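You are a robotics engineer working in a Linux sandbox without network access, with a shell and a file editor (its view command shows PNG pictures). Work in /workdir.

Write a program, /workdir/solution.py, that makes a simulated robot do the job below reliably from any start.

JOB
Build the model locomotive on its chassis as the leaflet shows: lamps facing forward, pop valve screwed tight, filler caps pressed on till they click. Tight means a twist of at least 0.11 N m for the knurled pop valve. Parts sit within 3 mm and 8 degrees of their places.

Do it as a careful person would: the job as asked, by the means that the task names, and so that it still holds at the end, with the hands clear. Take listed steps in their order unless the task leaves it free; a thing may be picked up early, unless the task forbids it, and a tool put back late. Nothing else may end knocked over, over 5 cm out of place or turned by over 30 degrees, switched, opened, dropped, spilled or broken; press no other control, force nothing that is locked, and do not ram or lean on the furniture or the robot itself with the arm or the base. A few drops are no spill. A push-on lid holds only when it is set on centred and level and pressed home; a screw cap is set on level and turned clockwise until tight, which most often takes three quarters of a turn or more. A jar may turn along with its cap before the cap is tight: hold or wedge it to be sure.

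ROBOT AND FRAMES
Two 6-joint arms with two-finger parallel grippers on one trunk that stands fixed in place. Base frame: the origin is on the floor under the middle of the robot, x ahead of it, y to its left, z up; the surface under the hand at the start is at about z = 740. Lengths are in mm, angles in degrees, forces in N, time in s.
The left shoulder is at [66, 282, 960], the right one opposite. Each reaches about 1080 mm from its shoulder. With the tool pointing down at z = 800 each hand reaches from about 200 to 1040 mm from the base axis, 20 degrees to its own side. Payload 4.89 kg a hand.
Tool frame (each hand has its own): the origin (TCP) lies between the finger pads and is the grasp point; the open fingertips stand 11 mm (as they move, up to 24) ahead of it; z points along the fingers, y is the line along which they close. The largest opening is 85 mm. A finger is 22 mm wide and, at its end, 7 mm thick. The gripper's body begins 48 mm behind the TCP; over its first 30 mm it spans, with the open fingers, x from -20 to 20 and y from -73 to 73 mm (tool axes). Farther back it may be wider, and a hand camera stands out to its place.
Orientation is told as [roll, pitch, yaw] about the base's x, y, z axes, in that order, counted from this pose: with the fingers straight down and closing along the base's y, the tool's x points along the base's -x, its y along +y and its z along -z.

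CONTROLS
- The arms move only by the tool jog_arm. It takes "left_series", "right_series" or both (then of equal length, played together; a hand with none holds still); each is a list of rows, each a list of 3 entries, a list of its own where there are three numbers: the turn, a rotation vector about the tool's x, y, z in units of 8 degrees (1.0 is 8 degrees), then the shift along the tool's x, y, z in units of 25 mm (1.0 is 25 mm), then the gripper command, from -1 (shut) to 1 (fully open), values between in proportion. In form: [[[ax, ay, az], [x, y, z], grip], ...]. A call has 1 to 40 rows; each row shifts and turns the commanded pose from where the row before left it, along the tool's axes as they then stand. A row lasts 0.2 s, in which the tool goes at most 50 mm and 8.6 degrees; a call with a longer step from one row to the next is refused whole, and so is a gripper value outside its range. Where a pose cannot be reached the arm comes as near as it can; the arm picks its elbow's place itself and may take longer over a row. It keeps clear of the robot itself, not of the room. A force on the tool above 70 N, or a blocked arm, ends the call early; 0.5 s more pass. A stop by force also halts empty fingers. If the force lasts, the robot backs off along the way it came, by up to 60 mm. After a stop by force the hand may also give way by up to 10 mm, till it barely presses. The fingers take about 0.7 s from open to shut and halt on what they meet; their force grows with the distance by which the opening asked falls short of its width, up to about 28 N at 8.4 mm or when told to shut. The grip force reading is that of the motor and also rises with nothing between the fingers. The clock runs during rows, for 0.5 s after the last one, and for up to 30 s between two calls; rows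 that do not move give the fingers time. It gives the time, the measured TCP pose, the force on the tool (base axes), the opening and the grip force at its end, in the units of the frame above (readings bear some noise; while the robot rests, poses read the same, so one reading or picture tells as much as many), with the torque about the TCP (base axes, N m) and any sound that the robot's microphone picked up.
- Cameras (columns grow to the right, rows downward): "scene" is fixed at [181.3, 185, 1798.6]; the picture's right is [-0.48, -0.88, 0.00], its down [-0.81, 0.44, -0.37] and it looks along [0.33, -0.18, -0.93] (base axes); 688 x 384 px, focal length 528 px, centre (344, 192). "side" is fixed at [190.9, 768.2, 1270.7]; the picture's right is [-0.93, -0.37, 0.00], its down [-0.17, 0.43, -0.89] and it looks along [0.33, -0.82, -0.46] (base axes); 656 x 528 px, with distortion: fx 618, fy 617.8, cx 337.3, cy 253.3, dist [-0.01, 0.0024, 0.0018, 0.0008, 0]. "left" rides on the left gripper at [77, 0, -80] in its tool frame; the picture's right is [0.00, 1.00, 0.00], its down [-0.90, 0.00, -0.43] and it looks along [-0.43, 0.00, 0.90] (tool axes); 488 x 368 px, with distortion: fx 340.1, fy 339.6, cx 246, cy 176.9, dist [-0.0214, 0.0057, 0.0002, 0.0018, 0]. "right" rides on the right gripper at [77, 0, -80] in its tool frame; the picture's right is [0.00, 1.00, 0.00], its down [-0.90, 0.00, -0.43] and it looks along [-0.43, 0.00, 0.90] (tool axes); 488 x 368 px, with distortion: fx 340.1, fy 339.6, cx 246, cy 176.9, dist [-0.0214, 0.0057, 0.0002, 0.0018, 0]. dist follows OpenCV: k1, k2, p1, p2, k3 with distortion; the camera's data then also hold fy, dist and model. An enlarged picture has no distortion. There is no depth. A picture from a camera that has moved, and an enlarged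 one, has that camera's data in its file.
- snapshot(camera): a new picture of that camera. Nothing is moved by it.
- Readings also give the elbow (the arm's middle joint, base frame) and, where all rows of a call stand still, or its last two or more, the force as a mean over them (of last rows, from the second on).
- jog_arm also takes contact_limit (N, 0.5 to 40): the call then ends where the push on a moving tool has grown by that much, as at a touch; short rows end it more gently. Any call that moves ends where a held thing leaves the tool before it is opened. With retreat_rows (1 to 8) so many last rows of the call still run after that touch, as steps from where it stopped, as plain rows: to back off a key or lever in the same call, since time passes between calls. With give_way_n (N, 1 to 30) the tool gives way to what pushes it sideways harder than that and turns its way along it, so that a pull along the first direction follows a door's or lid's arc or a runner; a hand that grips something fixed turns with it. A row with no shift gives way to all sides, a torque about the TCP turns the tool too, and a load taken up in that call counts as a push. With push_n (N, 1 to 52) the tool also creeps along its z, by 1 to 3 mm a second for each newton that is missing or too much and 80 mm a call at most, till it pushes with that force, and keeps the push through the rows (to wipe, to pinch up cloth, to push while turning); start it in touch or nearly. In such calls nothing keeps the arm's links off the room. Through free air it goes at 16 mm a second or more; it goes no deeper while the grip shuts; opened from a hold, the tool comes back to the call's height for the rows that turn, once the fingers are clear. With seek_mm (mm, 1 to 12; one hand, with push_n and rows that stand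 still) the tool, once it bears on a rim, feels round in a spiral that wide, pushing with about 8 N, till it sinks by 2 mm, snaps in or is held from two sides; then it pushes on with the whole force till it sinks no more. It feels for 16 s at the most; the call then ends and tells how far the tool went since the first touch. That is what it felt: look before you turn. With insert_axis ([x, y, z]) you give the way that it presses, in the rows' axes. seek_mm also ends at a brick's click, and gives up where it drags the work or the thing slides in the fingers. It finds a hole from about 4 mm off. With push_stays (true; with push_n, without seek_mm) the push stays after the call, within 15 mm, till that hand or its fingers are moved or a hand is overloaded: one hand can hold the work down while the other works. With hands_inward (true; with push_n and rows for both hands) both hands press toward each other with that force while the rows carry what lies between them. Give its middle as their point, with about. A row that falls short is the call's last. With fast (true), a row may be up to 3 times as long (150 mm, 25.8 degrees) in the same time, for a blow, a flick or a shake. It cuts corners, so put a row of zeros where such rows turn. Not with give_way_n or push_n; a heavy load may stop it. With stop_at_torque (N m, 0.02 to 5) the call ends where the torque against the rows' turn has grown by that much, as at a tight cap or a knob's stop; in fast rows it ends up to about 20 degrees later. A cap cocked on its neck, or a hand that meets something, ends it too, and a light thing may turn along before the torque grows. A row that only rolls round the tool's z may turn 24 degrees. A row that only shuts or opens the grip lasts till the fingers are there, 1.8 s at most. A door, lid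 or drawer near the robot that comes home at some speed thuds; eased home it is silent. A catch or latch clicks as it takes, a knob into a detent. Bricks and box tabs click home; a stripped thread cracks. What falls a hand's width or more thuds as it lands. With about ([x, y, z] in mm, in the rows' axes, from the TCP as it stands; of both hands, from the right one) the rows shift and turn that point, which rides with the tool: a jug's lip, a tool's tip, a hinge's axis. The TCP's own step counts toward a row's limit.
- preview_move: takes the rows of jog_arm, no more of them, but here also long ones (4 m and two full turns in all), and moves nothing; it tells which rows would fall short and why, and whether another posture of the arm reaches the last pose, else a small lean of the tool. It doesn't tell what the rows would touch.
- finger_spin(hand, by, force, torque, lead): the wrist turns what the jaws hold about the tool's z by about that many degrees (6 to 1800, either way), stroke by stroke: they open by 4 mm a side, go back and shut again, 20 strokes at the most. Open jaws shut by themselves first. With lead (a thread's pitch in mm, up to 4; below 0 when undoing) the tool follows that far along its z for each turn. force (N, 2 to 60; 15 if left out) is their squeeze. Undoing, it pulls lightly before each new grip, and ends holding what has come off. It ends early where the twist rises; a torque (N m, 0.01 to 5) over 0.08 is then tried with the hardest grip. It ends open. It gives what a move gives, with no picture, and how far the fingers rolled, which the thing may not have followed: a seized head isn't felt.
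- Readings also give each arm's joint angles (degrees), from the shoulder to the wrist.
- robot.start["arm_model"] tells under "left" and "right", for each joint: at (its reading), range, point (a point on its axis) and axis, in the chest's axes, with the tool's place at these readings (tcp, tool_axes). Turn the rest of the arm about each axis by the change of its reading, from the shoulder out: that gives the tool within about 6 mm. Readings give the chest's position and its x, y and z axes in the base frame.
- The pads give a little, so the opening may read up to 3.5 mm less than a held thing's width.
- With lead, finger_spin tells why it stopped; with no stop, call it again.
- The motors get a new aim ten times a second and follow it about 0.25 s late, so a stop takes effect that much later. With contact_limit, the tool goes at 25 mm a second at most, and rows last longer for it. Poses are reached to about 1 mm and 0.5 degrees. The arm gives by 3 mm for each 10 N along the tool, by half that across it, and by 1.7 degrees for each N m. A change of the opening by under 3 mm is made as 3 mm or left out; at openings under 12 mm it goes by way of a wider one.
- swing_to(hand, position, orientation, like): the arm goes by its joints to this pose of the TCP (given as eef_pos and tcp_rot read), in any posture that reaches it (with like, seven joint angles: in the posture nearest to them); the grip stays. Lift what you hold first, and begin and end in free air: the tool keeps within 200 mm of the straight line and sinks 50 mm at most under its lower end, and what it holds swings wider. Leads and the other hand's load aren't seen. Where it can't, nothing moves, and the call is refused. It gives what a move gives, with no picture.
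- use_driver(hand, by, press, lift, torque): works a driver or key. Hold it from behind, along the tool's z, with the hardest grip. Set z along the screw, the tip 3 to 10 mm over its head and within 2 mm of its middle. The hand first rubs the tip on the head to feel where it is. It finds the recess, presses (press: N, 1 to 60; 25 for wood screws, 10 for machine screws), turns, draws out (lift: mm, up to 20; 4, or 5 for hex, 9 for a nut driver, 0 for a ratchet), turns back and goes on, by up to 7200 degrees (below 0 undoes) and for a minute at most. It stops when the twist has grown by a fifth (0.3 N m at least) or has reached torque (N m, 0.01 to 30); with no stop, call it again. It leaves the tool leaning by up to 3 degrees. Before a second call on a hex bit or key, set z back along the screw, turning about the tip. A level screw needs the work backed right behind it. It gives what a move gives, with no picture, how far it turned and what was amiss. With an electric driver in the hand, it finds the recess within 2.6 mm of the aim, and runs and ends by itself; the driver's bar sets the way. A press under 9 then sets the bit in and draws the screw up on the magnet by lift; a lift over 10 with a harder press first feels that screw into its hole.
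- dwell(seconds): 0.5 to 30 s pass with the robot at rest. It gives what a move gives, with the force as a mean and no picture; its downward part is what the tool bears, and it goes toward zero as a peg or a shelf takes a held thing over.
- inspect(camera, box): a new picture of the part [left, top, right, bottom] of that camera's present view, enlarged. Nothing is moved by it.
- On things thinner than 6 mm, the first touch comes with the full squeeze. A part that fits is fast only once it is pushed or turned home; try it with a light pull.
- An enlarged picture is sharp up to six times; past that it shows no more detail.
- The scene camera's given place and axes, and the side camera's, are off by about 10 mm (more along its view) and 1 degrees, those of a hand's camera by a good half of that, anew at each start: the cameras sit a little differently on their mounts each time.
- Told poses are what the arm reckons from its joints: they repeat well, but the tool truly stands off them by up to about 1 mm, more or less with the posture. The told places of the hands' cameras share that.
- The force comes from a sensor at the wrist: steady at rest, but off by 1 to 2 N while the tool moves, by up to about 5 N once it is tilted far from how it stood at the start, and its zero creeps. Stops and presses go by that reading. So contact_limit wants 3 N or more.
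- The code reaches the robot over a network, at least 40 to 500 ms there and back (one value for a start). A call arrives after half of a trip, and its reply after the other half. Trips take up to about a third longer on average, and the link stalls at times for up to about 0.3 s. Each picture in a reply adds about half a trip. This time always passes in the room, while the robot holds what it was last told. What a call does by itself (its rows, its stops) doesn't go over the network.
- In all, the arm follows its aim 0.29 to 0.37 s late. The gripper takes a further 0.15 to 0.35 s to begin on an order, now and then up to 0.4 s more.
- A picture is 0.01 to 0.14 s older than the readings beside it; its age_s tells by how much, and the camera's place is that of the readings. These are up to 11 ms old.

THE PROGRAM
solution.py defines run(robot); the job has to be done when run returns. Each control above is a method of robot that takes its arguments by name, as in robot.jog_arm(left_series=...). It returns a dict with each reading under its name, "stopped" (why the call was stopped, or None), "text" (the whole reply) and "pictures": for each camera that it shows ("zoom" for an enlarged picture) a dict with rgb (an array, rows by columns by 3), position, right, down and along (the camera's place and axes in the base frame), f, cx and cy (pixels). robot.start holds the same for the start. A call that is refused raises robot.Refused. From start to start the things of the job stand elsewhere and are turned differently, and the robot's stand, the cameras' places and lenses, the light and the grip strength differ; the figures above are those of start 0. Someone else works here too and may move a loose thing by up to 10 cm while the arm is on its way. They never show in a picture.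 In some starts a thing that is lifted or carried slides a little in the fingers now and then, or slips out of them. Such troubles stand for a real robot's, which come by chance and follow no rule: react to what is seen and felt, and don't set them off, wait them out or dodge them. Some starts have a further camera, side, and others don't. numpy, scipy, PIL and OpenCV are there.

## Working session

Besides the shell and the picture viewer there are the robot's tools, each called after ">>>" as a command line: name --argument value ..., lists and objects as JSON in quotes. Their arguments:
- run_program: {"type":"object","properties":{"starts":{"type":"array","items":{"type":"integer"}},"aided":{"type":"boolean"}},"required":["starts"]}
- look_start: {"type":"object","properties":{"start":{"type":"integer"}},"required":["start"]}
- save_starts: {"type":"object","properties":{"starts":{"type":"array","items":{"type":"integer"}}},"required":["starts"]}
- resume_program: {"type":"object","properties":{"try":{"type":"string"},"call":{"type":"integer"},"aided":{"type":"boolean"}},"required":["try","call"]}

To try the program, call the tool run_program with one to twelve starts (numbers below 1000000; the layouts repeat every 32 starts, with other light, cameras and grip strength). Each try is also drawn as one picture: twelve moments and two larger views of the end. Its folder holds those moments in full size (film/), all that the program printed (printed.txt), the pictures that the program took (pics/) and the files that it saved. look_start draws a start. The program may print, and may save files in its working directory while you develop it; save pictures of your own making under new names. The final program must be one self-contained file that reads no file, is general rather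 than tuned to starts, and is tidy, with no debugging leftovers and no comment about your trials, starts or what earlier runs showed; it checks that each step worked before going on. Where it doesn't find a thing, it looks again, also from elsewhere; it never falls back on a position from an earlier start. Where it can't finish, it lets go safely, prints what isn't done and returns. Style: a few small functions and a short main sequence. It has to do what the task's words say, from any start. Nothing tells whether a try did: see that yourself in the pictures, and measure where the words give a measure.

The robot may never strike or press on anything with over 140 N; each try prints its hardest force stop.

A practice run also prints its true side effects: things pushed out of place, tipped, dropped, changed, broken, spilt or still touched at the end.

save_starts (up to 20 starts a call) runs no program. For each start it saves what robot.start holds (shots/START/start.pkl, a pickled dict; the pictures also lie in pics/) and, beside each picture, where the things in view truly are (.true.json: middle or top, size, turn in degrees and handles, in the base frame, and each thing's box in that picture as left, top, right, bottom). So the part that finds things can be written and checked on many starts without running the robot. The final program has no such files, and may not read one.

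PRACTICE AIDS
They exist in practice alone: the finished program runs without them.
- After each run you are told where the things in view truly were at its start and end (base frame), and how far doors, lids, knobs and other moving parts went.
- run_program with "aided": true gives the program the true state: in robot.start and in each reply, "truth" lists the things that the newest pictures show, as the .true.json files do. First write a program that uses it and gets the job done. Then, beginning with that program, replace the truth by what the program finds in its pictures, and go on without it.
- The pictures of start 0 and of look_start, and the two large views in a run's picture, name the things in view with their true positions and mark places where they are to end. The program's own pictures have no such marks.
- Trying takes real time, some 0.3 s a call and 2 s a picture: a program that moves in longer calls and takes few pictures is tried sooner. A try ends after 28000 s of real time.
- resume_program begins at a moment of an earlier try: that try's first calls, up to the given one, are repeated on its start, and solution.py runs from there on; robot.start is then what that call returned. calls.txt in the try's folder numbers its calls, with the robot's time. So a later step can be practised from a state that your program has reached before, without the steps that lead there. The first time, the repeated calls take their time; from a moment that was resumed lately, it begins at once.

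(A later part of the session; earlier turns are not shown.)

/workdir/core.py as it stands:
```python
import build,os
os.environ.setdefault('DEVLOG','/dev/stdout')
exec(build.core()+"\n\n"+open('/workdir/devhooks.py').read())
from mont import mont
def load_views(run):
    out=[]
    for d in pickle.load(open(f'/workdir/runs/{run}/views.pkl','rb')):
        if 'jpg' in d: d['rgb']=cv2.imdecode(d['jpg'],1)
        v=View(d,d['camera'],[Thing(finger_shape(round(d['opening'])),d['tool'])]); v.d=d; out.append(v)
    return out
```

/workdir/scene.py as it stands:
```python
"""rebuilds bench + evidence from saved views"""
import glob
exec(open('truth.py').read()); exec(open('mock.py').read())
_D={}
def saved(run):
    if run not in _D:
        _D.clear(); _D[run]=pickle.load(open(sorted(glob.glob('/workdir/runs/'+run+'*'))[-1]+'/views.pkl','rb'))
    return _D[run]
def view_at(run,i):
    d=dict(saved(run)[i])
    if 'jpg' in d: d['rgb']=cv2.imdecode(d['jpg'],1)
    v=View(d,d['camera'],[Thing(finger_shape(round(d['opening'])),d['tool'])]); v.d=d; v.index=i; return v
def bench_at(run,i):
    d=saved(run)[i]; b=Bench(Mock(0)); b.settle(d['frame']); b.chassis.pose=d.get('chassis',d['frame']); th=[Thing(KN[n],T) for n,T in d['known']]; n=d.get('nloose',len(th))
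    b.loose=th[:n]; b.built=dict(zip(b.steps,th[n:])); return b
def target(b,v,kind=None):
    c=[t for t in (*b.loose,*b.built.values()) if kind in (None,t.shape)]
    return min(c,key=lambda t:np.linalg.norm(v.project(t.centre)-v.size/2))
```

```bash
cd /workdir && cat src/90_building.py; cat sim.py; cat build.py
```

```text
# ---------------------------------------------------------------- building

TIGHT = 0.15                # N m, safely over the 0.11 that the pop valve needs


def find_seat(bench, hand, step):
    """The step's place as the hand's camera sees it from here; the chassis may have crept."""
    chassis, others = bench.chassis, bench.things(bench.chassis)
    view = hand.view(apply(bench.seat(step), grid(*[(-55, 55)] * 2, (-30, 10))))
    T = fit_edges(CHASSIS, chassis.pose, [view], others, prior=leeway([1.5, 1.5, 0.01], [0.01, 0.01, 0.4]))
    support, count = edge_support(CHASSIS, T, [view], others)
    LOG("  chassis", view.index, support, count, (apply(T, step.place[:3, 3]) - bench.seat(step)[:3, 3]), P6(inverse(bench.frame) @ T))
    if support > 0.4 and count > 40:
        bench.move_chassis(T)
    return bench.seat(step)


def insert(bench, plan, step):
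    """Sets the held part on its place, feeling for it if need be, until it has sunk home."""
    hand, kind, way = plan.hand, step.kind, plan.way
    twin, part = inverse(bench.seat(step)) @ plan.end, hand.load[0]
    hand.tried.append(plan.end @ plan.grip)

    def height():
        return (part.pose - end)[:3, 3] @ way - kind.proud

    for _ in range(3):
        carry_over(bench, hand, bench.seat(step) @ twin, way, kind.depth)
        end = find_seat(bench, hand, step) @ twin
        if hand_room(hand.side, hand.holding_at(end), hand.opening, bench.things(part)) < -1:
            raise Setback(f"the {kind.name} has slid too far in the fingers")
        hand.slide(hand.holding_at(shifted(end, (kind.depth + 4) * way)), 5.0, contact_limit=5)
        hand.slide(hand.holding_at(shifted(end, -3 * way)), 2.0, contact_limit=4)
        LOG("    touch", P6(inverse(end) @ part.pose), "F", hand.force, "op", hand.opening)
        before = np.inf
        while 1.0 < height() < before - 1.5:
            before = height()
            hand.push(-way, 8, rows=8)
            LOG("    push", P6(inverse(end) @ part.pose), "F", hand.force)
        if height() > 1.8:
            hand.push(-way, 12, seek_mm=4)
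            LOG("    seek", P6(inverse(end) @ part.pose), "F", hand.force)
        if height() <= 1.8:
            return hand.tried.clear()
        hand.slide(shifted(hand.pose, (kind.depth + 4) * way), 4.0)
    raise Setback(f"the {kind.name} would not go on")


def put_on(bench, step, part):
    """Puts the part on its place, or else makes it easier to get at."""
    kind, goal = step.kind, bench.seat(step)
    plan = best_plan(bench, part, grips_for(kind), goal @ kind.twins, goal[:3, 2])
    cost = plan.cost if plan else np.inf
    if cost > AWKWARD + bench.moves and rearrange(bench, part, cost):
        return
    if not plan:
        return clear_round(bench, part)
    take(bench, plan, part)
    insert(bench, plan, step)
    part.pose = advanced(bench.seat(step) @ inverse(goal) @ plan.end, kind.proud)
    let_go(bench, plan.hand, plan.way)
    if not examine(bench, part, search=False):
        bench.lose(part)


def screw_tight(bench, valve):
    """Turns the valve clockwise until it has twice refused to go further."""
    valve.pose = pose(valve.pose[:3, 3], bench.chassis.pose[:3, :3])
    grips = grips_from(VALVE, VALVE.pinches[:1])
    plan = best_plan(bench, valve, grips[np.abs(grips.tools[:, :2, 2:]).max((1, 2)) < 0.01], valve.pose @ VALVE.twins)
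    if not plan:
        raise Setback("the pop valve cannot be gripped for turning")
    hand, refusals = plan.hand, 0
    grasp(bench, plan, valve)
    top = hand.pose[2, 3]
    for _ in range(8):
        reply = hand.note(bench.robot.finger_spin(hand=hand.side, by=720, torque=TIGHT, lead=1.5))
        refusals = refusals + 1 if "rose to the torque" in reply["text"] else 0
        LOG("  sunk", top - hand.pose[2, 3], hand.force)
        if refusals == 2:
            break
    valve.pose = shifted(valve.pose, (hand.pose[2, 3] - top) * Z)
    let_go(bench, hand)
    return refusals == 2


def press_home(bench, cap, seat):
    """Presses a cap down with the shut fingertips; tells whether it has clicked, or is felt to be fully down."""
    hand, reach = hand_for(bench, cap.centre), cap.shape.hull[:, 2].max() + tip_reach(0)
    over = cap.pose[:3, 3] + (reach + 10) * Z
    tool = max((pose(over, turn(Z, yaw) @ DOWN) for yaw in range(0, 360, 15)),
               key=lambda T: min(hand_room(hand.side, advanced(T, 10), 0, bench.things(cap)), 8)
               - np.linalg.norm(turn_vector(T @ inverse(hand.pose))) / 100)
    hand.set_fingers(0)
    travel(bench, hand, advanced(tool, -8))
    hand.slide(advanced(tool, 4), 3.0)
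    hand.slide(advanced(tool, 14), 2.0, contact_limit=4)
    LOG("  touched", hand.pose[2, 3] - tip_reach(0) - 13 - bench.frame[2, 3], hand.force)
    for force in (34, 45):
        hand.push(-Z, force, rows=10)
        clicked = any(each.clicked for each in bench.hands)
        LOG("  pressed", clicked, hand.pose[2, 3] - tip_reach(0) - 13 - bench.frame[2, 3], hand.force)
        if clicked:
            break
    home = clicked or hand.pose[2, 3] - reach < seat[2, 3] - 0.3
    hand.slide(advanced(tool, -25))
    cap.pose = shifted(cap.pose, home * (seat - cap.pose)[2, 3] * Z)
    return home


def in_place(bench, step, part, proud=0.0):
    """Whether the part, as last seen, sits well within the job's tolerances, or no more than so much too high."""
    kind, offsets = step.kind, np.linalg.inv(bench.seat(step) @ step.kind.twins) @ part.pose
    shift = apply(inverse(bench.seat(step)), part.centre) - kind.centre
    angle = (angle_between(offsets[0][:3, 2], Z) if len(offsets) == ROUND
             else min(np.linalg.norm(turn_vector(offset)) for offset in offsets))
    LOG(*["  in place?", kind.name, shift, angle] * int(np.linalg.norm(shift) < 20))
    return part in bench.loose and np.linalg.norm(shift - np.clip(shift[2], 0, proud) * Z) < 2.5 and angle < 7


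def attempt(bench, step):
    """Brings a step of the leaflet as far as it can, and enters it as built once it has been seen to be right."""
    kind = step.kind
    part = find_part(bench, kind, bench.seat(step)[:3, 3])
    if not in_place(bench, step, part, kind.proud):
        for hand in bench.hands:
            hand.clicked = False
        put_on(bench, step, part)
    if kind.proud and in_place(bench, step, part, kind.proud):
        if not (screw_tight(bench, part) if kind is VALVE else press_home(bench, part, bench.seat(step))):
            raise Setback(f"the {kind.name} is not fast yet")
        if not examine(bench, part, search=False):
            bench.lose(part)
    if in_place(bench, step, part):
        bench.loose.remove(part)
        bench.built[step] = part


def safely(bench, action, *arguments):
    """Runs an action; after a setback it leaves the hands empty and clear."""
    try:
        action(bench, *arguments)
    except (Setback, ValueError, bench.robot.Refused) as setback:
        print(f"Setback: {setback}.")
        LOG("SETBACK", setback, traceback.format_exc() if isinstance(setback, ValueError) else "")
        recover(bench)


def fetch_out(bench, part):
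    if not (examine(bench, part) and (not rearrange(bench, part) or examine(bench, part))):
        bench.lose(part)


def lay_out(bench):
    """Finds all the parts, and moves those into the open that the growing model would shut in."""
    for _ in range(3):
        if any(map(bench.missing, LARGEST_FIRST)):
            survey(bench)
    for _ in range(3):
        shut_in = [part for part in bench.loose if will_be_shut_in(bench, part)]
        for part in shut_in:
            safely(bench, fetch_out, part)
        while bench.lost:
            look_around(bench, bench.lost.pop())
        if not shut_in:
            break


def carry_out(bench, step):
    """Does one step, starting afresh after each setback."""
    bench.moves = 0
    for hand in bench.hands:
        hand.tried.clear()
    for count in range(14):
        LOG("=====", step.kind.name)
        if count in (5, 9):
            safely(bench, survey)
        safely(bench, attempt, step)
        if step in bench.built:
            return
    raise Setback(f"the {step.kind.name} could not be put on")


def check_model(bench):
    """Looks the model over from all round, and strikes off the steps whose part may have shifted since."""
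    hand, views = hand_for(bench, bench.chassis.centre), []
    whole = Thing(Shape(box(MOTLEY, (-125, 140), (-55, 55), (-25, 110))), bench.chassis.pose)
    for face in (at(1, 0, 1), at(0, -1, 1), at(-1, 0, 1), at(0, 1, 3)):
        aim(bench, hand, whole, [], (330, 400), (15, 30, 45), bench.frame[:3, :3] @ face)
        views += hand.quarters()
    for step, part in list(bench.built.items()):
        others = bench.things(part)
        T = fit_edges(part.shape, part.pose, views, others, prior=leeway(3, 4))
        support, count = edge_support(part.shape, T, views, others)
        LOG("  check", step.kind.name, support, count, P6(inverse(part.pose) @ T))
        if count > 30 and (support < 0.35 or np.linalg.norm(apply(T, part.shape.centre) - part.centre) > 3):
            bench.loose.append(bench.built.pop(step))


def build(bench):
    """Carries out the steps that are still to do, in the leaflet's order."""
    for step in bench.steps:
        if step not in bench.built:
            carry_out(bench, step)


def run(robot):
    bench = Bench(robot)
    try:
        get_bearings(bench)
        lay_out(bench)
        build(bench)
        check_model(bench)
        build(bench)
    except (Setback, ValueError, robot.Refused) as setback:
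        print(f"Stopped: {setback}.")
    try:
        recover(bench)
        for hand in bench.hands:
            park(bench, hand)
    except (Setback, robot.Refused) as setback:
        print(f"The arms stay where they are: {setback}.")
    undone = [step.kind.name for step in bench.steps if step not in bench.built]
    print("Not done: " + ", ".join(undone) + "." if undone else "The locomotive is built.")
"""planning statistics on random scenes, with ideal sight and physics"""
import core,sys
from core import *
exec(open('scene.py').read())
G=core.__dict__
class Dummy:
    index=0
    def __init__(s,h): s.eye=(h.pose@h.mount)[:3,3]
Hand.view=lambda s,p=None: Dummy(s)
def examine_(bench,part,search=True):
    hand=hand_for(bench,part.centre); vs=[]
    for k in range(2): vs.append(next_view(bench,hand,part,vs,face=part.pose[:3,0] if part.shape.badge and vs and part.pose[2,0]>-.5 else None))
    return True
G['examine']=examine_; G['last_look']=lambda b,h,p: pose(); G['check_grip']=lambda b,h: None; G['find_seat']=lambda b,h,s: b.seat(s); G['survey']=lambda b: None
_sf=Hand.set_fingers
W=[0]
def sf(s,o):
    s.robot._r.held[s.side]=W[0] if o==0 else 0; W[0]=0; _sf(s,o)
Hand.set_fingers=sf
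_g=grasp; COSTS=[]
def g_(b,plan,part):
    COSTS.append((part.shape.name,round(float(plan.cost),1),int(plan.opening-plan.width<5)))
    hand=plan.hand; old=Hand.set_fingers
    def sf2(s,o):
        if o==0: W[0]=plan.width
        old(s,o)
    Hand.set_fingers=sf2
    try: return _g(b,plan,part)
    finally: Hand.set_fingers=old
G['grasp']=g_
_sd=set_down
def sd_(b,hand,end):
    part=hand.load[0]; kind=part.shape
    carry_over(b,hand,end,Z,4); hand.slide(hand.holding_at(end),5.); let_go(b,hand)
    up=end[2,:3]; best=None
    for rest in kind.rests:
        for T,c in releases(kind,rest):
            for tw in kind.twins:
                a=angle_between((T@tw)[2,:3],up)+c*.01
                if best is None or a<best[0]: best=a,rest@tw
    R=aligning(end[:3,:3]@best[1][2,:3],Z)@end[:3,:3]; T=grounded(kind,pose(O,R)); c=apply(end,kind.centre)
    part.pose=shifted(T,at(*(c-apply(T,kind.centre))[:2],b.floor(c)))
G['set_down']=sd_
def spin(**k): m.st['text']='rose to the torque'; return dict(m.st)
def scene(seed):
    rng=np.random.default_rng(seed); global m
    m=Mock(int(rng.integers(16))); m.finger_spin=spin; m.dwell=lambda **k: dict(m.st,text=''); m.st['heard']=None
    b=Bench(Spy(m)); b.settle(true_frame(int(rng.integers(16))))
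    for h in b.hands: h.clicked=True
    for s in sorted(b.steps,key=lambda s:-s.kind.radius):
        kind=s.kind
        if kind is DOOR and rng.random()<.5: b.loose.append(Thing(kind,b.frame@IN_HOLDER)); continue
        up=max(kind.rests,key=lambda r:r[2,2])
        rest=up if (kind.radius>35 or kind is SMOKEBOX or rng.random()<.4) and kind not in (DOOR,BUFFER) else min(kind.rests,key=lambda r:apply(r,kind.balance)[2]+rng.random()*float(os.environ.get('WILD',6))+99*(r is up or abs(r[2,2])>.99)*(rng.random()<.8))
        gap=rng.choice([1,4,8,15]) if kind.radius<35 and rest is not up else 15
        while 1:
            spot=apply(b.frame,at(rng.uniform(-340,340),rng.uniform(-180,95),MAT_TOP)); T=pose(spot,turn(Z,rng.uniform(0,360)))@rest
            r=room(shifted(T,.5*Z),balls_of(kind),[t for t in b.things() if t.shape.colours[0]!=MAT and t.shape.half[0]<500],40.)
            if r>gap and (r<25 or rng.random()<.5): break
        b.loose.append(Thing(kind,T))
    return b
_ph=press_home
def ph(b,cap,seat):
    b.hands[0].clicked=True; return _ph(b,cap,seat)
G['press_home']=ph
_st=screw_tight
def st(b,v):
    r=_st(b,v); v.pose=shifted(v.pose,-VALVE.proud*Z); return r
G['screw_tight']=st
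def la(b,part): part.pose=shifted(grounded(part.shape,pose(O,part.shape.rests[0][:3,:3])),free_spot(b,part)); b.loose.append(part)
G['look_around']=la
_tr=travel; NF=[0]
def tr(b,hand,target):
    try: _tr(b,hand,target)
    except Setback:
        NF[0]+=1
        pickle.dump(dict(frame=b.frame,loose=[(p.shape.name,p.pose) for p in b.loose],built=[(p.shape.name,p.pose) for p in b.built.values()],side=hand.side,hands=[(h.pose,h.opening,h.asked) for h in b.hands],load=hand.load and (b.loose.index(hand.load[0]),hand.load[1]),target=target),open(f'/tmp/noway_{SEED}_{NF[0]}.pkl','wb')); raise
G['travel']=tr
if __name__=='__main__':
  for seed in map(int,sys.argv[1:]):
    SEED=seed; t0=time.time(); b=scene(seed); COSTS.clear(); print('--- scene',seed,P6(b.frame),flush=True)
    lay_out(b)
    for step in b.steps:
        try: carry_out(b,step)
        except Setback as e:
            p=min([p for p in b.loose if p.shape is step.kind],key=lambda p:np.linalg.norm(p.centre-b.seat(step)[:3,3]),default=None)
            print('FAILED',e,p and (P6(inverse(b.frame)@p.pose),p.pose[2,:3]))
            if p: p.pose=b.seat(step); b.loose.remove(p); b.built[step]=p
    print('   %.0fs'%(time.time()-t0),'grasps',len(COSTS),'costly',[c for c in COSTS if c[1]>3.6 or c[2]],flush=True)
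"""python3 build.py [extra dev files...] : joins src/*.py into solution.py; with extras it is a dev build that logs"""
import sys,glob,re
def core(): return "\n\n".join(open(f).read() for f in sorted(glob.glob('/workdir/src/*.py')))
if __name__=='__main__':
    s=core()
    if len(sys.argv)>1:
        s+="\n\n"+open('/workdir/devhooks.py').read()+"".join("\n\n"+open(f).read() for f in sys.argv[1:] if f!='dev')
    else:
        s=re.sub(r'^ *LOG\(.*\n','',s,flags=re.M)
        assert 'LOG' not in s
    compile(s,'solution.py','exec')
    open('/workdir/solution.py','w').write(s); print(len(s.splitlines()),'lines')
```

```bash
cd /workdir && export OMP_NUM_THREADS=1 OPENBLAS_NUM_THREADS=1; python3 build.py dev; (DEVLOG=/tmp/sim0.log timeout 1500 python3 sim.py 1 2 3 4 5 > o1.txt 2>&1 &) ; cat src/50_hand.py src/60_moving.py
```

```text
2151 lines
class Setback(Exception):
    """Something did not go as planned."""


class Hand:
    """One arm with its gripper and camera."""

    def __init__(self, robot, side):
        self.robot, self.side = robot, side
        self.lens = robot.start["pictures"][side]
        self.lens_error, self.zoom_error, self.bias = pose(), 1.0, O      # found by calibrate()
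        self.cast = None                                        # the mat's shade in this camera
        self.skews = []                                         # told places of the camera less those of the tool
        self.load = None                                        # the held part and its pose in the tool's frame
        self.width = 0.0                                        # the opening at which it was gripped
        self.tried = []                                         # tool poses of the grips that came to nothing
        self.clicked = False
        self.note(robot.start)
        self.asked = min(self.opening, OPEN)

    def note(self, reply):
        rotation = Rotation.from_euler("xyz", reply[f"{self.side}_tcp_rot"], degrees=True).as_matrix() @ DOWN
        self.reading = pose(reply[f"{self.side}_eef_pos"], rotation)
        self.pose = shifted(self.reading, self.bias + np.mean(self.skews or [O], axis=0))
        self.opening, self.force = reply[f"{self.side}_opening"], np.array(reply[f"{self.side}_contact_force"])
        self.clicked |= "snap" in str(reply.get("heard"))
        if self.load:
            self.load[0].pose = self.pose @ self.load[1]
        return reply

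    @property
    def holds(self):
        return self.load is not None and self.opening > self.width - 5

    def holding_at(self, place):
        """The tool's pose that brings the held part to this place."""
        return place @ inverse(self.load[1])

    @property
    def mount(self):
        return CAMERA_MOUNT @ self.lens_error

    @property
    def joints(self):
        return joints_for(self.side, self.pose)[0]

    def rows(self, tools):
        steps = [inverse(a) @ b for a, b in zip([self.pose, *tools], tools)]
        grip = float(np.clip(2 * self.asked / OPEN - 1, -1, 1))
        return [[(turn_vector(step) / 8).tolist(), (step[:3, 3] / 25).tolist(), grip] for step in steps]

    def reaches(self, tools):
        return "fall short" not in self.robot.preview_move(**{f"{self.side}_series": self.rows(tools)})["text"]

    def play(self, tools, **options):
        """Leads the tool through the poses, one row each; returns the last reply."""
        rows = self.rows(tools)
        for first in range(0, len(rows), 40):
            reply = self.note(self.robot.jog_arm(**{f"{self.side}_series": rows[first:first + 40]}, **options))
            if self.load and not self.holds:
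                raise Setback(f"the {self.load[0].shape.name} has left the fingers")
            if reply["stopped"]:
                break
        return reply

    def slide(self, target, step=10.0, **options):
        """Goes straight to a pose nearby; tells whether nothing stopped it."""
        return not self.play(between(self.pose, target, step), **options)["stopped"]

    def set_fingers(self, opening):
        self.asked = opening
        self.play([self.pose])

    def push(self, direction, force, rows=5, **options):
        """Presses along a direction given in the base frame."""
        axis = (self.pose[:3, :3].T @ direction).tolist()
        return self.play([self.pose] * rows, push_n=force, insert_axis=axis, **options)

    def view(self, points=None):
        """A picture from the hand's camera, enlarged round the points."""
        size = np.array(self.lens["rgb"].shape[1::-1])
        if points is None:
            return self.view_of(0 * size, size)
        pixels = View(self.lens, self.pose @ self.mount).project(points)
        half = size / 2 * np.clip(((np.ptp(pixels, axis=0) + 24) / size).max(), 1 / 5, 1)
        middle = np.clip((pixels.min(0) + pixels.max(0)) / 2, half, size - half)
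        return self.view_of(middle - half, middle + half)

    def quarters(self):
        half = np.array(self.lens["rgb"].shape[1::-1]) / 2
        return [self.view_of(corner, corner + half) for corner in half * grid((0, 1), (0, 1))]

    def view_of(self, low, high):
        picture = self.robot.inspect(camera=self.side, box=np.r_[low, high].round().astype(int).tolist())["pictures"]["zoom"]
        told = told_pose(picture)
        self.skews.append(told[:3, 3] - apply(self.reading, CAMERA_MOUNT[:3, 3]))
        self.pose = shifted(told, self.bias) @ inverse(CAMERA_MOUNT)
        picture = {**picture, "f": picture["f"] * self.zoom_error}
        return View(picture, self.pose @ self.mount, [Thing(finger_shape(round(self.opening)), self.pose)])


def told_pose(picture):
    u, _, vt = np.linalg.svd(np.c_[picture["right"], picture["down"], picture["along"]])
    return pose(picture["position"], u @ vt)


def between(start, end, step, degrees=6.0):
    """Evenly spaced poses that lead from one pose to another."""
    shift, rotation = end[:3, 3] - start[:3, 3], turn_vector(end @ inverse(start))
    count = int(max(np.linalg.norm(shift) / step, np.linalg.norm(rotation) / degrees)) + 1
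    return [nudged(start, np.r_[shift, rotation] * k / count, start[:3, 3]) for k in range(1, count + 1)]
# ---------------------------------------------------------------- moving among things

SURROUNDINGS = surroundings()
TRUNK = Thing(Shape(box(MOTLEY, (-200, 190), (-560, 560), (0, 800))), pose())


class Bench:
    """All that is known of the workplace."""

    def __init__(self, robot):
        self.robot = robot
        self.hands = [Hand(robot, side) for side in ("right", "left")]
        self.steps = leaflet_steps()
        self.frame = self.chassis = None            # where the chassis stood at first, and the chassis now
        self.fixed = [TRUNK]
        self.loose, self.lost, self.built = [], [], {}
        self.moves = 0                              # how often parts were rearranged for the step in hand
        self.rng = np.random.default_rng(0)

    def settle(self, frame):
        self.frame, self.chassis = frame, Thing(CHASSIS, frame)
        self.fixed = [self.chassis, TRUNK, *[Thing(thing.shape, frame @ thing.pose) for thing in SURROUNDINGS]]

    def move_chassis(self, T):
        motion = T @ inverse(self.chassis.pose)
        for thing in (self.chassis, *self.built.values()):
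            thing.pose = motion @ thing.pose

    def seat(self, step):
        return self.chassis.pose @ step.place

    def missing(self, kind):
        """How many parts of this kind are neither built in nor known to lie somewhere."""
        return (sum(step.kind is kind for step in self.steps)
                - sum(part.shape is kind for part in (*self.loose, *self.built.values())))

    def lose(self, part):
        self.loose.remove(part)
        self.lost.append(part)

    def things(self, *without):
        return [thing for thing in (*self.loose, *self.built.values(), *self.fixed) if thing not in without]

    def floor(self, points):
        """The height of the mat or the table under the points."""
        local = apply(inverse(self.frame), points)
        (left, right), (near, far) = MAT_SPANS
        on_mat = (left < local[..., 0]) & (local[..., 0] < right) & (near < local[..., 1]) & (local[..., 1] < far)
        return self.frame[2, 3] + np.where(on_mat, MAT_TOP, TABLE_TOP)


def gaps(T, balls, things, plenty=12.0):
    """How far each of the balls (centre, radius), given in the frame T, is from the nearest of the things."""
    middle, half = (balls[:, :3].max(0) + balls[:, :3].min(0)) / 2, np.ptp(balls[:, :3], axis=0) / 2 + balls[:, 3].max()
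    back, least = inverse(T), np.full(len(balls), plenty)
    for thing in things:
        shape, relative = thing.shape, back @ thing.pose
        offset, spread = apply(relative, shape.centre) - middle, np.abs(relative[:3, :3])
        if max(np.max(np.abs(offset) - half - spread @ shape.half),
               np.max(np.abs(offset @ relative[:3, :3]) - shape.half - half @ spread)) < plenty:
            local = (balls[:, :3] - relative[:3, 3]) @ relative[:3, :3]
            outside = np.abs(local - shape.centre) - shape.half
            near = np.maximum(np.maximum(outside[:, 0], outside[:, 1]), outside[:, 2]) - balls[:, 3] < least
            least[near] = np.minimum(least[near], shape.distance(local[near]) - balls[near, 3])
    return least


def room(T, balls, things, plenty=12.0):
    return gaps(T, balls, things, plenty).min()


@lru_cache(maxsize=None)
def balls_of(shape):
    cloud = np.vstack([shape.hull[::2], shape.cloud[::len(shape.cloud) // 500 + 1]])
    return np.c_[cloud, np.zeros(len(cloud))]


def rest_pose(side):
    return pose(at(150, -850, 1100) * MIRROR[side], DOWN)


@lru_cache(maxsize=None)
def resting_neighbour(side):
    other, = set(MIRROR) - {side}
    return arm_at(other, joints_for(other, rest_pose(other))[0])[1]


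def apart(balls, others):
    return (np.linalg.norm(balls[:, None, :3] - others[:, :3], axis=2) - balls[:, 3:] - others[:, 3]).min()


def hand_room(side, tool, opening, things, plenty=12.0, neighbour=None):
    """The room round the hand and its arm at this pose; below zero if the arm cannot take it."""
    joints, margin = joints_for(side, tool)
    balls = hand_balls(round(opening))
    least = room(tool, balls, things, plenty) if margin > -1 else -20.0
    if least < 0:
        return least
    arm, other = arm_at(side, joints)[1], resting_neighbour(side) if neighbour is None else neighbour
    hand = np.c_[apply(tool, balls[::25, :3]), balls[::25, 3]]
    return min(room(pose(), arm[12:] + [0, 0, 0, 8], things, least), apart(hand, arm[:12]) - 30,
               apart(np.vstack([arm, hand]), other) - 40)


def leg(side, start, end, step):
    """Poses along a straight line, turned as the joints would turn the tool by themselves."""
    first, last = (joints_for(side, T)[0] for T in (start, end))
    count = int(max(np.linalg.norm(end[:3, 3] - start[:3, 3]) / step, np.abs(last - first).max() * 4 / step)) + 1
    tools = [start]
    for share in np.arange(1, count + 1) / count:
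        turned_to = arm_at(side, first + share * (last - first))[0][:3, :3] if share < 1 else end[:3, :3]
        tools += between(tools[-1], pose(start[:3, 3] + share * (end[:3, 3] - start[:3, 3]), turned_to), step * 1.2, 8.0)
    return tools[1:]


def routes(hand, target, rng):
    """Corner poses of ways to the target, the plainest first."""
    yield [target]
    start = hand.pose
    inside, outside = (pose(spot * MIRROR[hand.side], DOWN) for spot in (at(500, -150, 1080), at(470, -560, 1100)))
    for vias in ([], [outside], [inside]):
        for rise in (0, 15, 35, 60, 100, 150, 220):
            top = max(start[2, 3], target[2, 3]) + rise
            yield [shifted(start, (top - start[2, 3]) * Z), *vias, shifted(target, (top - target[2, 3]) * Z), target]
        for way in (40, 90, 150):
            yield [advanced(start, -way), *vias, advanced(target, -way), target]
            yield [shifted(advanced(start, -way), way * Z), *vias, shifted(advanced(target, -way), way * Z), target]
    for _ in range(30):
        hub = inside[:3, 3] + rng.uniform(-1, 1, 3) * [150, 400, 120]
        backed = [shifted(advanced(T, -rng.uniform(0, 60)), rng.uniform(0, 40) * Z) for T in (start, target)]
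        drawn = [shifted(T, rng.uniform(0, 0.7) * (hub - T[:3, 3]) + rng.uniform(0, 80) * Z) for T in backed]
        yield [backed[0], *drawn, backed[1], target]


def spare_room(bench, hand, tool):
    """The room round the hand and what it holds."""
    things = bench.things(hand.load and hand.load[0])
    other, = [arm_at(h.side, h.joints)[1] for h in bench.hands if h is not hand]
    least = hand_room(hand.side, tool, max(hand.asked, hand.opening), things, neighbour=other)
    return min(least, room(tool @ hand.load[1], balls_of(hand.load[0].shape), things)) if hand.load else least


def way_out(bench, hand, tool, direction, least):
    """The nearest pose along the direction at which the hand is in free air, or else the roomiest."""
    tools = [shifted(tool, way * direction) for way in np.arange(least, 120, 6)]
    return max(tools, key=lambda T: min(round(spare_room(bench, hand, T)), 9))


def find_route(bench, hand, target):
    """Legs of a way to the target that keeps clear of everything, or None."""
    ends = [(hand.pose, spare_room(bench, hand, hand.pose)), (target, max(spare_room(bench, hand, target), 2.0))]

    def clear(tool):
        wanted = [gap - 1 + 0.05 * np.linalg.norm((tool - T)[:3, 3]) for T, gap in ends]
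        return spare_room(bench, hand, tool) >= min(enough, *wanted)

    for enough, corners in ((enough, corners) for enough in (10.0, 5.0, 2.0) for corners in routes(hand, target, bench.rng)):
        pairs = [(a, b) for a, b in zip([hand.pose, *corners], corners) if b is target or not np.allclose(a, b)]
        tools = np.array([hand.pose] + [tool for a, b in pairs for tool in leg(hand.side, a, b, 12.0)])
        joints, margins = joints_for(hand.side, tools)
        smooth = np.abs(np.diff(joints, axis=0)).max(initial=0) < 20 and margins.min() >= min(0, margins[0] - 0.5)
        if (smooth and all(clear(tools[k]) for k in sorted(range(1, len(tools)), key=lambda k: k * 0.618 % 1))
                and hand.reaches(tools[::-(len(tools) // 40 + 1)][::-1])):
            return pairs
    return None


def follow(hand, route):
    tools = []
    for start, end in route:
        tools += leg(hand.side, start, end, 22.0 if hand.load else 36.0) + [end]
    stopped = hand.play(tools[:-1])["stopped"]
    if stopped or np.linalg.norm((hand.pose - tools[-1])[:3, 3]) > 12:
        raise Setback(stopped or "the arm fell short")


def travel(bench, hand, target):
    """Takes the hand to the target through free air."""
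    route = find_route(bench, hand, target)
    if not route:
        raise Setback("no free way for the hand")
    follow(hand, route)


def is_parked(hand):
    return np.linalg.norm((hand.pose - rest_pose(hand.side))[:3, 3]) < 30


def park(bench, hand):
    if not is_parked(hand):
        travel(bench, hand, rest_pose(hand.side))


def make_way_for(bench, hand):
    park(bench, *[other for other in bench.hands if other is not hand])
```

```bash
cd /workdir && cat src/70_looking.py src/72_finding.py
```

```text
# ---------------------------------------------------------------- looking

PATCH = Shape(box(MAT, (-60, 60), (-50, 50), (0, 2)))
STATIONS = [(90, -150), (70, 90), (350, 110), (370, -140)]       # on the hand's half of the table
DECK_HEIGHT = 740 - TABLE_TOP


def viewpoints(hand, target, distances, leans):
    """Tool poses that aim the camera at the target, the directions that it is seen from, and the effort of each."""
    heading, lean, spin, distance = grid(range(0, 360, 30), leans, range(0, 360, 40), distances).T
    axes = Rotation.from_euler("ZYZ", np.c_[heading, 180 - lean, spin], degrees=True).as_matrix()
    tools = poses(target - distance[:, None] * axes[:, :, 2], axes) @ inverse(hand.mount)
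    joints, margins = joints_for(hand.side, tools)
    tilts = angle_between(tools[:, :3, 2], -Z)
    effort = np.abs(joints - hand.joints).max(1) / 120 + (tilts / 60) ** 2 + (distance - min(distances)) / 150
    usable = (margins > 3) & (tilts < 65)
    return tools[usable], -axes[usable, :, 2], effort[usable]


def aim(bench, hand, thing, views, distances, leans, face=None):
    """Goes to where the thing is in plain sight: from another side than in the earlier views, or facing a side of it."""
    tools, sides, cost = viewpoints(hand, thing.centre, distances, leans)
    points = apply(thing.pose, thing.shape.cloud[::len(thing.shape.cloud) // 40])
    others, things = bench.things(thing), bench.things()
    for side in np.unique(sides.round(3), axis=0):
        cost[sides @ side > 0.999] += 4 * hidden(thing.centre + distances[0] * side, points, others, 3.0).mean()
    for view in views:
        cost += 3 * np.clip(1 - angle_between(sides, view.eye - thing.centre) / 55, 0, 1)
    if face is not None:
        cost += angle_between(sides, face) / 15
    for tool in islice((tool for tool in tools[np.argsort(cost)] if hand_room(hand.side, tool, OPEN, things) >= 12), 12):
        route = find_route(bench, hand, tool)
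        if route:
            return follow(hand, route)
    raise Setback("no place to look from")


def next_view(bench, hand, thing, views, distances=(175, 220, 280), leans=(12, 30, 48), face=None):
    aim(bench, hand, thing, views, distances, leans, face)
    return hand.view(apply(thing.pose, thing.shape.hull))


def overlook(bench, hand, spot, earlier=(), face=None):
    """Pictures of the surroundings of a spot on the table."""
    aim(bench, hand, Thing(PATCH, pose(spot)), earlier, (380, 440, 520), (8, 22, 36), face)
    return hand.quarters()


def call_up(bench, hand):
    """Gives the hand the room to itself and opens its fingers, which would block its camera's view."""
    make_way_for(bench, hand)
    if hand.asked < OPEN:
        hand.set_fingers(OPEN)
    return hand


def hand_for(bench, spot):
    """The hand that looks after this part of the table; near the middle, the one that is already at work."""
    x = apply(inverse(bench.frame), spot)[0]
    return call_up(bench, max(bench.hands, key=lambda hand: MIRROR[hand.side][1] * x - 280 * is_parked(hand)))


def chassis_in(view, guess):
    """The chassis's pose in a picture, and how well the picture bears it out."""
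    fits = [fit_edges(CHASSIS, T, [view], reaches=(6, 6, 4, 2.5, 1.5, 1, 0.6, 0.5), prior=leeway(20, 5))
            for T in (guess, spot_chassis(view, guess[2, 3])[0]) if angle_between(T[:3, 0], guess[:3, 0]) < 20]
    return max(((T, edge_support(CHASSIS, T, [view])[0]) for T in fits), key=lambda fit: fit[1])


def calibrate(bench, hand):
    """Finds how the hand's camera sits on its mount by looking at the chassis from several sides.

    Returns the chassis's pose as this hand sees it."""
    views, traced, guess = [], [], bench.chassis.pose
    for distances, leans in 2 * [((300,), (12,)), ((230,), (42,)), ((300,), (42,)), ((190,), (12, 30)),
                                 ((230,), (42,)), ((360,), (30,))]:
        aim(bench, hand, Thing(CHASSIS, guess), views, distances, leans)
        views.append(hand.view(apply(guess, CHASSIS.hull * 1.1)))
        T, support = chassis_in(views[-1], guess)
        LOG("  chassis", support, P6(inverse(guess) @ T))
        if support > 0.4:
            edges = visible_edges(CHASSIS, T, views[-1], [])
            guess = guess if traced else pose(T[:3, 3], aligning(T[:3, 2], Z) @ T[:3, :3])
            traced.append((views[-1], edges[:, :3], *trace_edges(views[-1], T, edges, 0.5)[:3]))
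        if len(traced) == 6:
            break
    if len(traced) < 4:
        raise Setback("the chassis is not where it seemed to be")

    def chassis_at(x):
        return nudged(guess, np.r_[x[6:9], 0, 0, x[9]], guess[:3, 3])

    def misses(x):
        found = []
        for view, points, steps, normals, trust in traced:
            undone = view.camera @ inverse(nudged(pose(), x[:6], O)) @ inverse(view.camera)
            pixels = view.middle + (view.project(apply(undone @ chassis_at(x), points)) - view.middle) * (1 + x[10] / 100)
            found.append(trust * np.sum((pixels - steps) * normals, 1))
        return np.concatenate(found)

    x = least_squares(misses, least_squares(misses, np.zeros(11), loss="soft_l1").x, loss="cauchy", f_scale=0.5).x
    hand.lens_error, hand.zoom_error = hand.lens_error @ nudged(pose(), x[:6], O), hand.zoom_error * (1 + x[10] / 100)
    hand.cast = Evidence(traced[0][0], bench.things()).cast
    LOG("calibration", hand.side, x.round(2), np.median(np.abs(misses(x))), P6(chassis_at(x)))
    return chassis_at(x)


def get_bearings(bench):
    """Finds the chassis, and the table with it, and tunes both hands to agree on where it is."""
    pictures, (right, left) = bench.robot.start["pictures"], bench.hands
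    for _ in range(3):
        found = [spot_chassis(View(picture, told_pose(picture)), DECK_HEIGHT) for picture in pictures.values()]
        facing_robot = [(T, clarity) for T, clarity in found if T[:2, 1] @ T[:2, 3] > 0 and clarity > 0.5]
        LOG("spotted", [(P6(T), round(c, 2)) for T, c in found])
        try:
            if facing_robot:
                bench.settle(max(facing_robot, key=lambda fit: fit[1])[0])
                bench.settle(calibrate(bench, call_up(bench, right)))
                left.bias = left.bias + (bench.frame - calibrate(bench, call_up(bench, left)))[:3, 3]
                return
        except Setback as setback:
            print(f"Looking again: {setback}.")
        for hand in bench.hands:
            park(bench, hand)
        pictures = {name: bench.robot.snapshot(camera=name)["pictures"][name] for name in pictures}
    raise Setback("the chassis was not found")
# ---------------------------------------------------------------- keeping track of the loose parts

LARGEST_FIRST = [BOILER, BUNKER, FRONT, ROOF, TANK, SMOKEBOX, DOOR, GAS, DOME, CHIMNEY, VALVE, BUFFER, LAMP, CAP]
IN_HOLDER = pose(at(228.5, -50.5, -44), turn(Y, 90))            # where the smokebox door is kept


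@dataclass
class Sighting:
    part: Thing
    support: float          # the share of its edges that the pictures bear out
    match: float            # how well its colours agree, up to 1
    front: float            # how clearly its badge shows, up to 1; below zero if that side is seen to be blank
    merit: float

    @property
    def likely(self):
        return self.support > (0.45 if self.match > 0.1 else 0.55)


def badge_seen(part, views, others):
    """From 1 where the mark on the part's front stands out to -1 where it is lacking; 0 if no picture shows that side."""
    verdicts = []
    for view in views if part.shape.badge else ():
        spots = [apply(part.pose, points) for points in part.shape.badge[:2]]
        spots = [points[view.shows(points) & ~hidden(view.eye, points, [part, *others, *view.riders])] for points in spots]
        if angle_between(view.eye - part.centre, part.pose[:3, 0]) < 72 and min(map(len, spots)) > 4:
            inside, beside = (np.median(view.tones[tuple(view.project(points).round().astype(int).T[::-1])], 0)
                              for points in spots)
            verdicts.append(np.clip(2 * (inside - beside) @ part.shape.badge[2] - 1, -1, 1))
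    return np.mean(verdicts or [0.0])


def sighting(bench, kind, T, evidence, others):
    """Fits a part to the pictures from a first guess and rates the result."""
    centre = apply(T, kind.centre)
    evidence = [e for e in evidence if e.view.shows(centre, -kind.radius * e.view.scale(centre))]
    views = [e.view for e in evidence]
    others = [other for other in others if other.distance(centre[None])[0] < kind.radius + 100]
    part = Thing(kind, fit_edges(kind, T, views, others))
    support, count = edge_support(kind, part.pose, views, others)
    gain, area, seen = exact_gain(part, evidence)
    match, spaces = gain / max(area, 1) / SURE, gaps(part.pose, balls_of(kind), others)
    astray = max(spaces.min(), -spaces[balls_of(kind)[:, 2] >= 0].min())       # afloat, or sunk into something
    belief = (0.1 + np.exp(-(max(astray - 1.5, 0) / 5) ** 2)) * (1.0 if part.pose[2, 2] > 0.9 else 0.85)
    front = badge_seen(part, views, others)
    merit = max(match + 0.2, 0.05) * support ** 2 * belief * 2 ** front * area * count ** 0.5 / seen ** 1.5
    return Sighting(part, support, match, front, merit)


def turned_round(part, evidence, floor, rng):
    """Other ways in which the part might lie at the same place: flipped about its middle, or at rest on any side."""
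    kind, foot = part.shape, at(*part.centre[:2], floor(part.centre))
    flips = part.pose @ pose(kind.centre) @ poses(O, Rotation.create_group("O").as_matrix()) @ pose(-kind.centre)
    groups = [flips, *[np.array([pose(foot, turn(Z, yaw)) @ rest for yaw in range(0, 360, 15)]) for rest in kind.rests]]
    gains = [quick_gains(kind, group, evidence) for group in groups]
    enough = 0.6 * max(each.max() for each in gains)
    return [*refined(kind, np.concatenate(groups), evidence, floor, rng, 3),
            *[T for group, each in zip(groups, gains) if each.max() > enough
              for T in distinct(kind, group[each > enough], each[each > enough], 5 if group is flips else 1, 0.5)]]


def locate(bench, kind, evidence, hints=(), without=None, search=True, duds=()):
    """The best sighting of such a part at the hinted places or among what the pictures leave unexplained, or None."""
    others, rng = bench.things(without), bench.rng
    hints = [*hints, *[bench.frame @ IN_HOLDER] * (kind is DOOR)]

    def best_of(places, *rivals):
        return max([*rivals, *[sighting(bench, kind, T, evidence, others) for T in places]], key=lambda s: s.merit)

    colours = np.flatnonzero(np.bincount(kind.skin[:, 6].astype(int)) > 0.17 * len(kind.skin)) if search else []
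    places = np.array([*hints, *[T for colour in colours for T in first_guesses(kind, colour, evidence, rng, 2500)]])
    for dud in duds if len(places) else ():
        places = places[np.linalg.norm(places[:, :3, 3] - dud.centre, axis=1) > kind.radius + 30]
    if not len(places):
        return None
    best = best_of(hints[:1] if not search else [*hints, *refined(kind, places, evidence, bench.floor, rng, 3)])
    if search:
        best = best_of(turned_round(best.part, evidence, bench.floor, rng), best)
    if kind.badge:
        best = best_of([best.part.pose @ pose(O, turn(Z, yaw)) for yaw in (90, 180, 270)], best)
    for _ in range(5):
        if best.merit > 0 and best.support < 0.62:
            best = best_of([nudged(best.part.pose, rng.normal(size=6) * [3, 3, 1.5, 4, 4, 4], best.part.centre)], best)
    return best


def enter_parts(bench, kinds, evidence, hints=()):
    """Adds the missing parts that the pictures show to the loose ones, the clearest cases first."""
    hints, duds = list(hints), []
    for needed in (0.66, 0.55, 0.0, 0.0, 0.0, 0.0):
        for kind in kinds:
            while bench.missing(kind):
                found = locate(bench, kind, evidence, [part.pose for part in hints if part.shape is kind],
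                               duds=[part for part in duds if part.shape is kind])
                LOG("  survey", needed, kind.name, *([found.support, found.match, P6(inverse(bench.frame) @ found.part.pose).round()] if found else []))
                if found and found.likely and found.support < needed:
                    hints.append(found.part)
                elif found and not found.likely and not needed:
                    duds.append(found.part)
                if not found or not found.likely or found.support < needed:
                    break
                bench.loose.append(found.part)
                for each in evidence:
                    each.add(found.part)


def survey(bench):
    """Looks over the whole table, never twice from the same places, and finds all loose parts anew."""
    evidence = []
    for hand in sorted(bench.hands, key=lambda hand: is_parked(hand)):
        for x, y in STATIONS + bench.rng.uniform(-1, 1, (len(STATIONS), 2)) * (50 if bench.loose else 0):
            spot = apply(bench.frame, at(MIRROR[hand.side][1] * x, y, MAT_TOP + 5))
            views = overlook(bench, call_up(bench, hand), spot, face=bench.frame[:3, :3] @ at(0, y / 500, 1))
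            evidence += [Evidence(view, bench.things(*bench.loose), hand.cast) for view in views]
    earlier, bench.loose = bench.loose, []
    enter_parts(bench, LARGEST_FIRST, evidence, earlier)


def look_around(bench, part):
    """Searches for a lost part round the place where it was last known to be."""
    spot, evidence = at(*part.centre[:2], bench.floor(part.centre) + 5), []
    hand = hand_for(bench, spot)
    for _ in range(2):
        views = overlook(bench, hand, spot, [each.view for each in evidence[:1]])
        evidence += [Evidence(view, bench.things(), hand.cast) for view in views]
    enter_parts(bench, [part.shape], evidence, [part])


def examine(bench, part, search=True):
    """Looks closely at a part from two sides or more and corrects its pose; tells whether it is there."""
    hand, kind, evidence = hand_for(bench, part.centre), part.shape, []
    for count in range(1, 6):
        face = part.pose[:3, 0] if kind.badge and evidence and part.pose[2, 0] > -0.5 else None
        view = next_view(bench, hand, part, [each.view for each in evidence], face=face)
        evidence.append(Evidence(view, bench.things(part), hand.cast))
        if count == 1:
            continue
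        found = locate(bench, kind, evidence, [part.pose], part, search)
        LOG("  examined", kind.name, hand.side, view.index, *([found.support, found.match, found.front, P6(inverse(part.pose) @ found.part.pose).round(1)] if found else []))
        if not found or not found.likely:
            if not found or found.support < 0.25 or count > 2:
                return False
            continue
        part.pose = found.part.pose
        whole = [each.view for each in evidence if each.view.shows(apply(part.pose, kind.hull)).all()]
        if len(whole) > 1 and (not kind.badge or found.front > 0.3 or part.pose[2, 0] < -0.5 or count > 3):
            return True
    return False


def find_part(bench, kind, near):
    """The nearest loose part of this kind, just examined."""
    for _ in range(5):
        while bench.lost:
            look_around(bench, bench.lost.pop())
        if bench.missing(kind):
            survey(bench)
        parts = [part for part in bench.loose if part.shape is kind]
        if parts:
            part = min(parts, key=lambda part: np.linalg.norm(part.centre - near))
            if examine(bench, part):
                return part
            bench.lose(part)
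    raise Setback(f"no {kind.name} was found")
```

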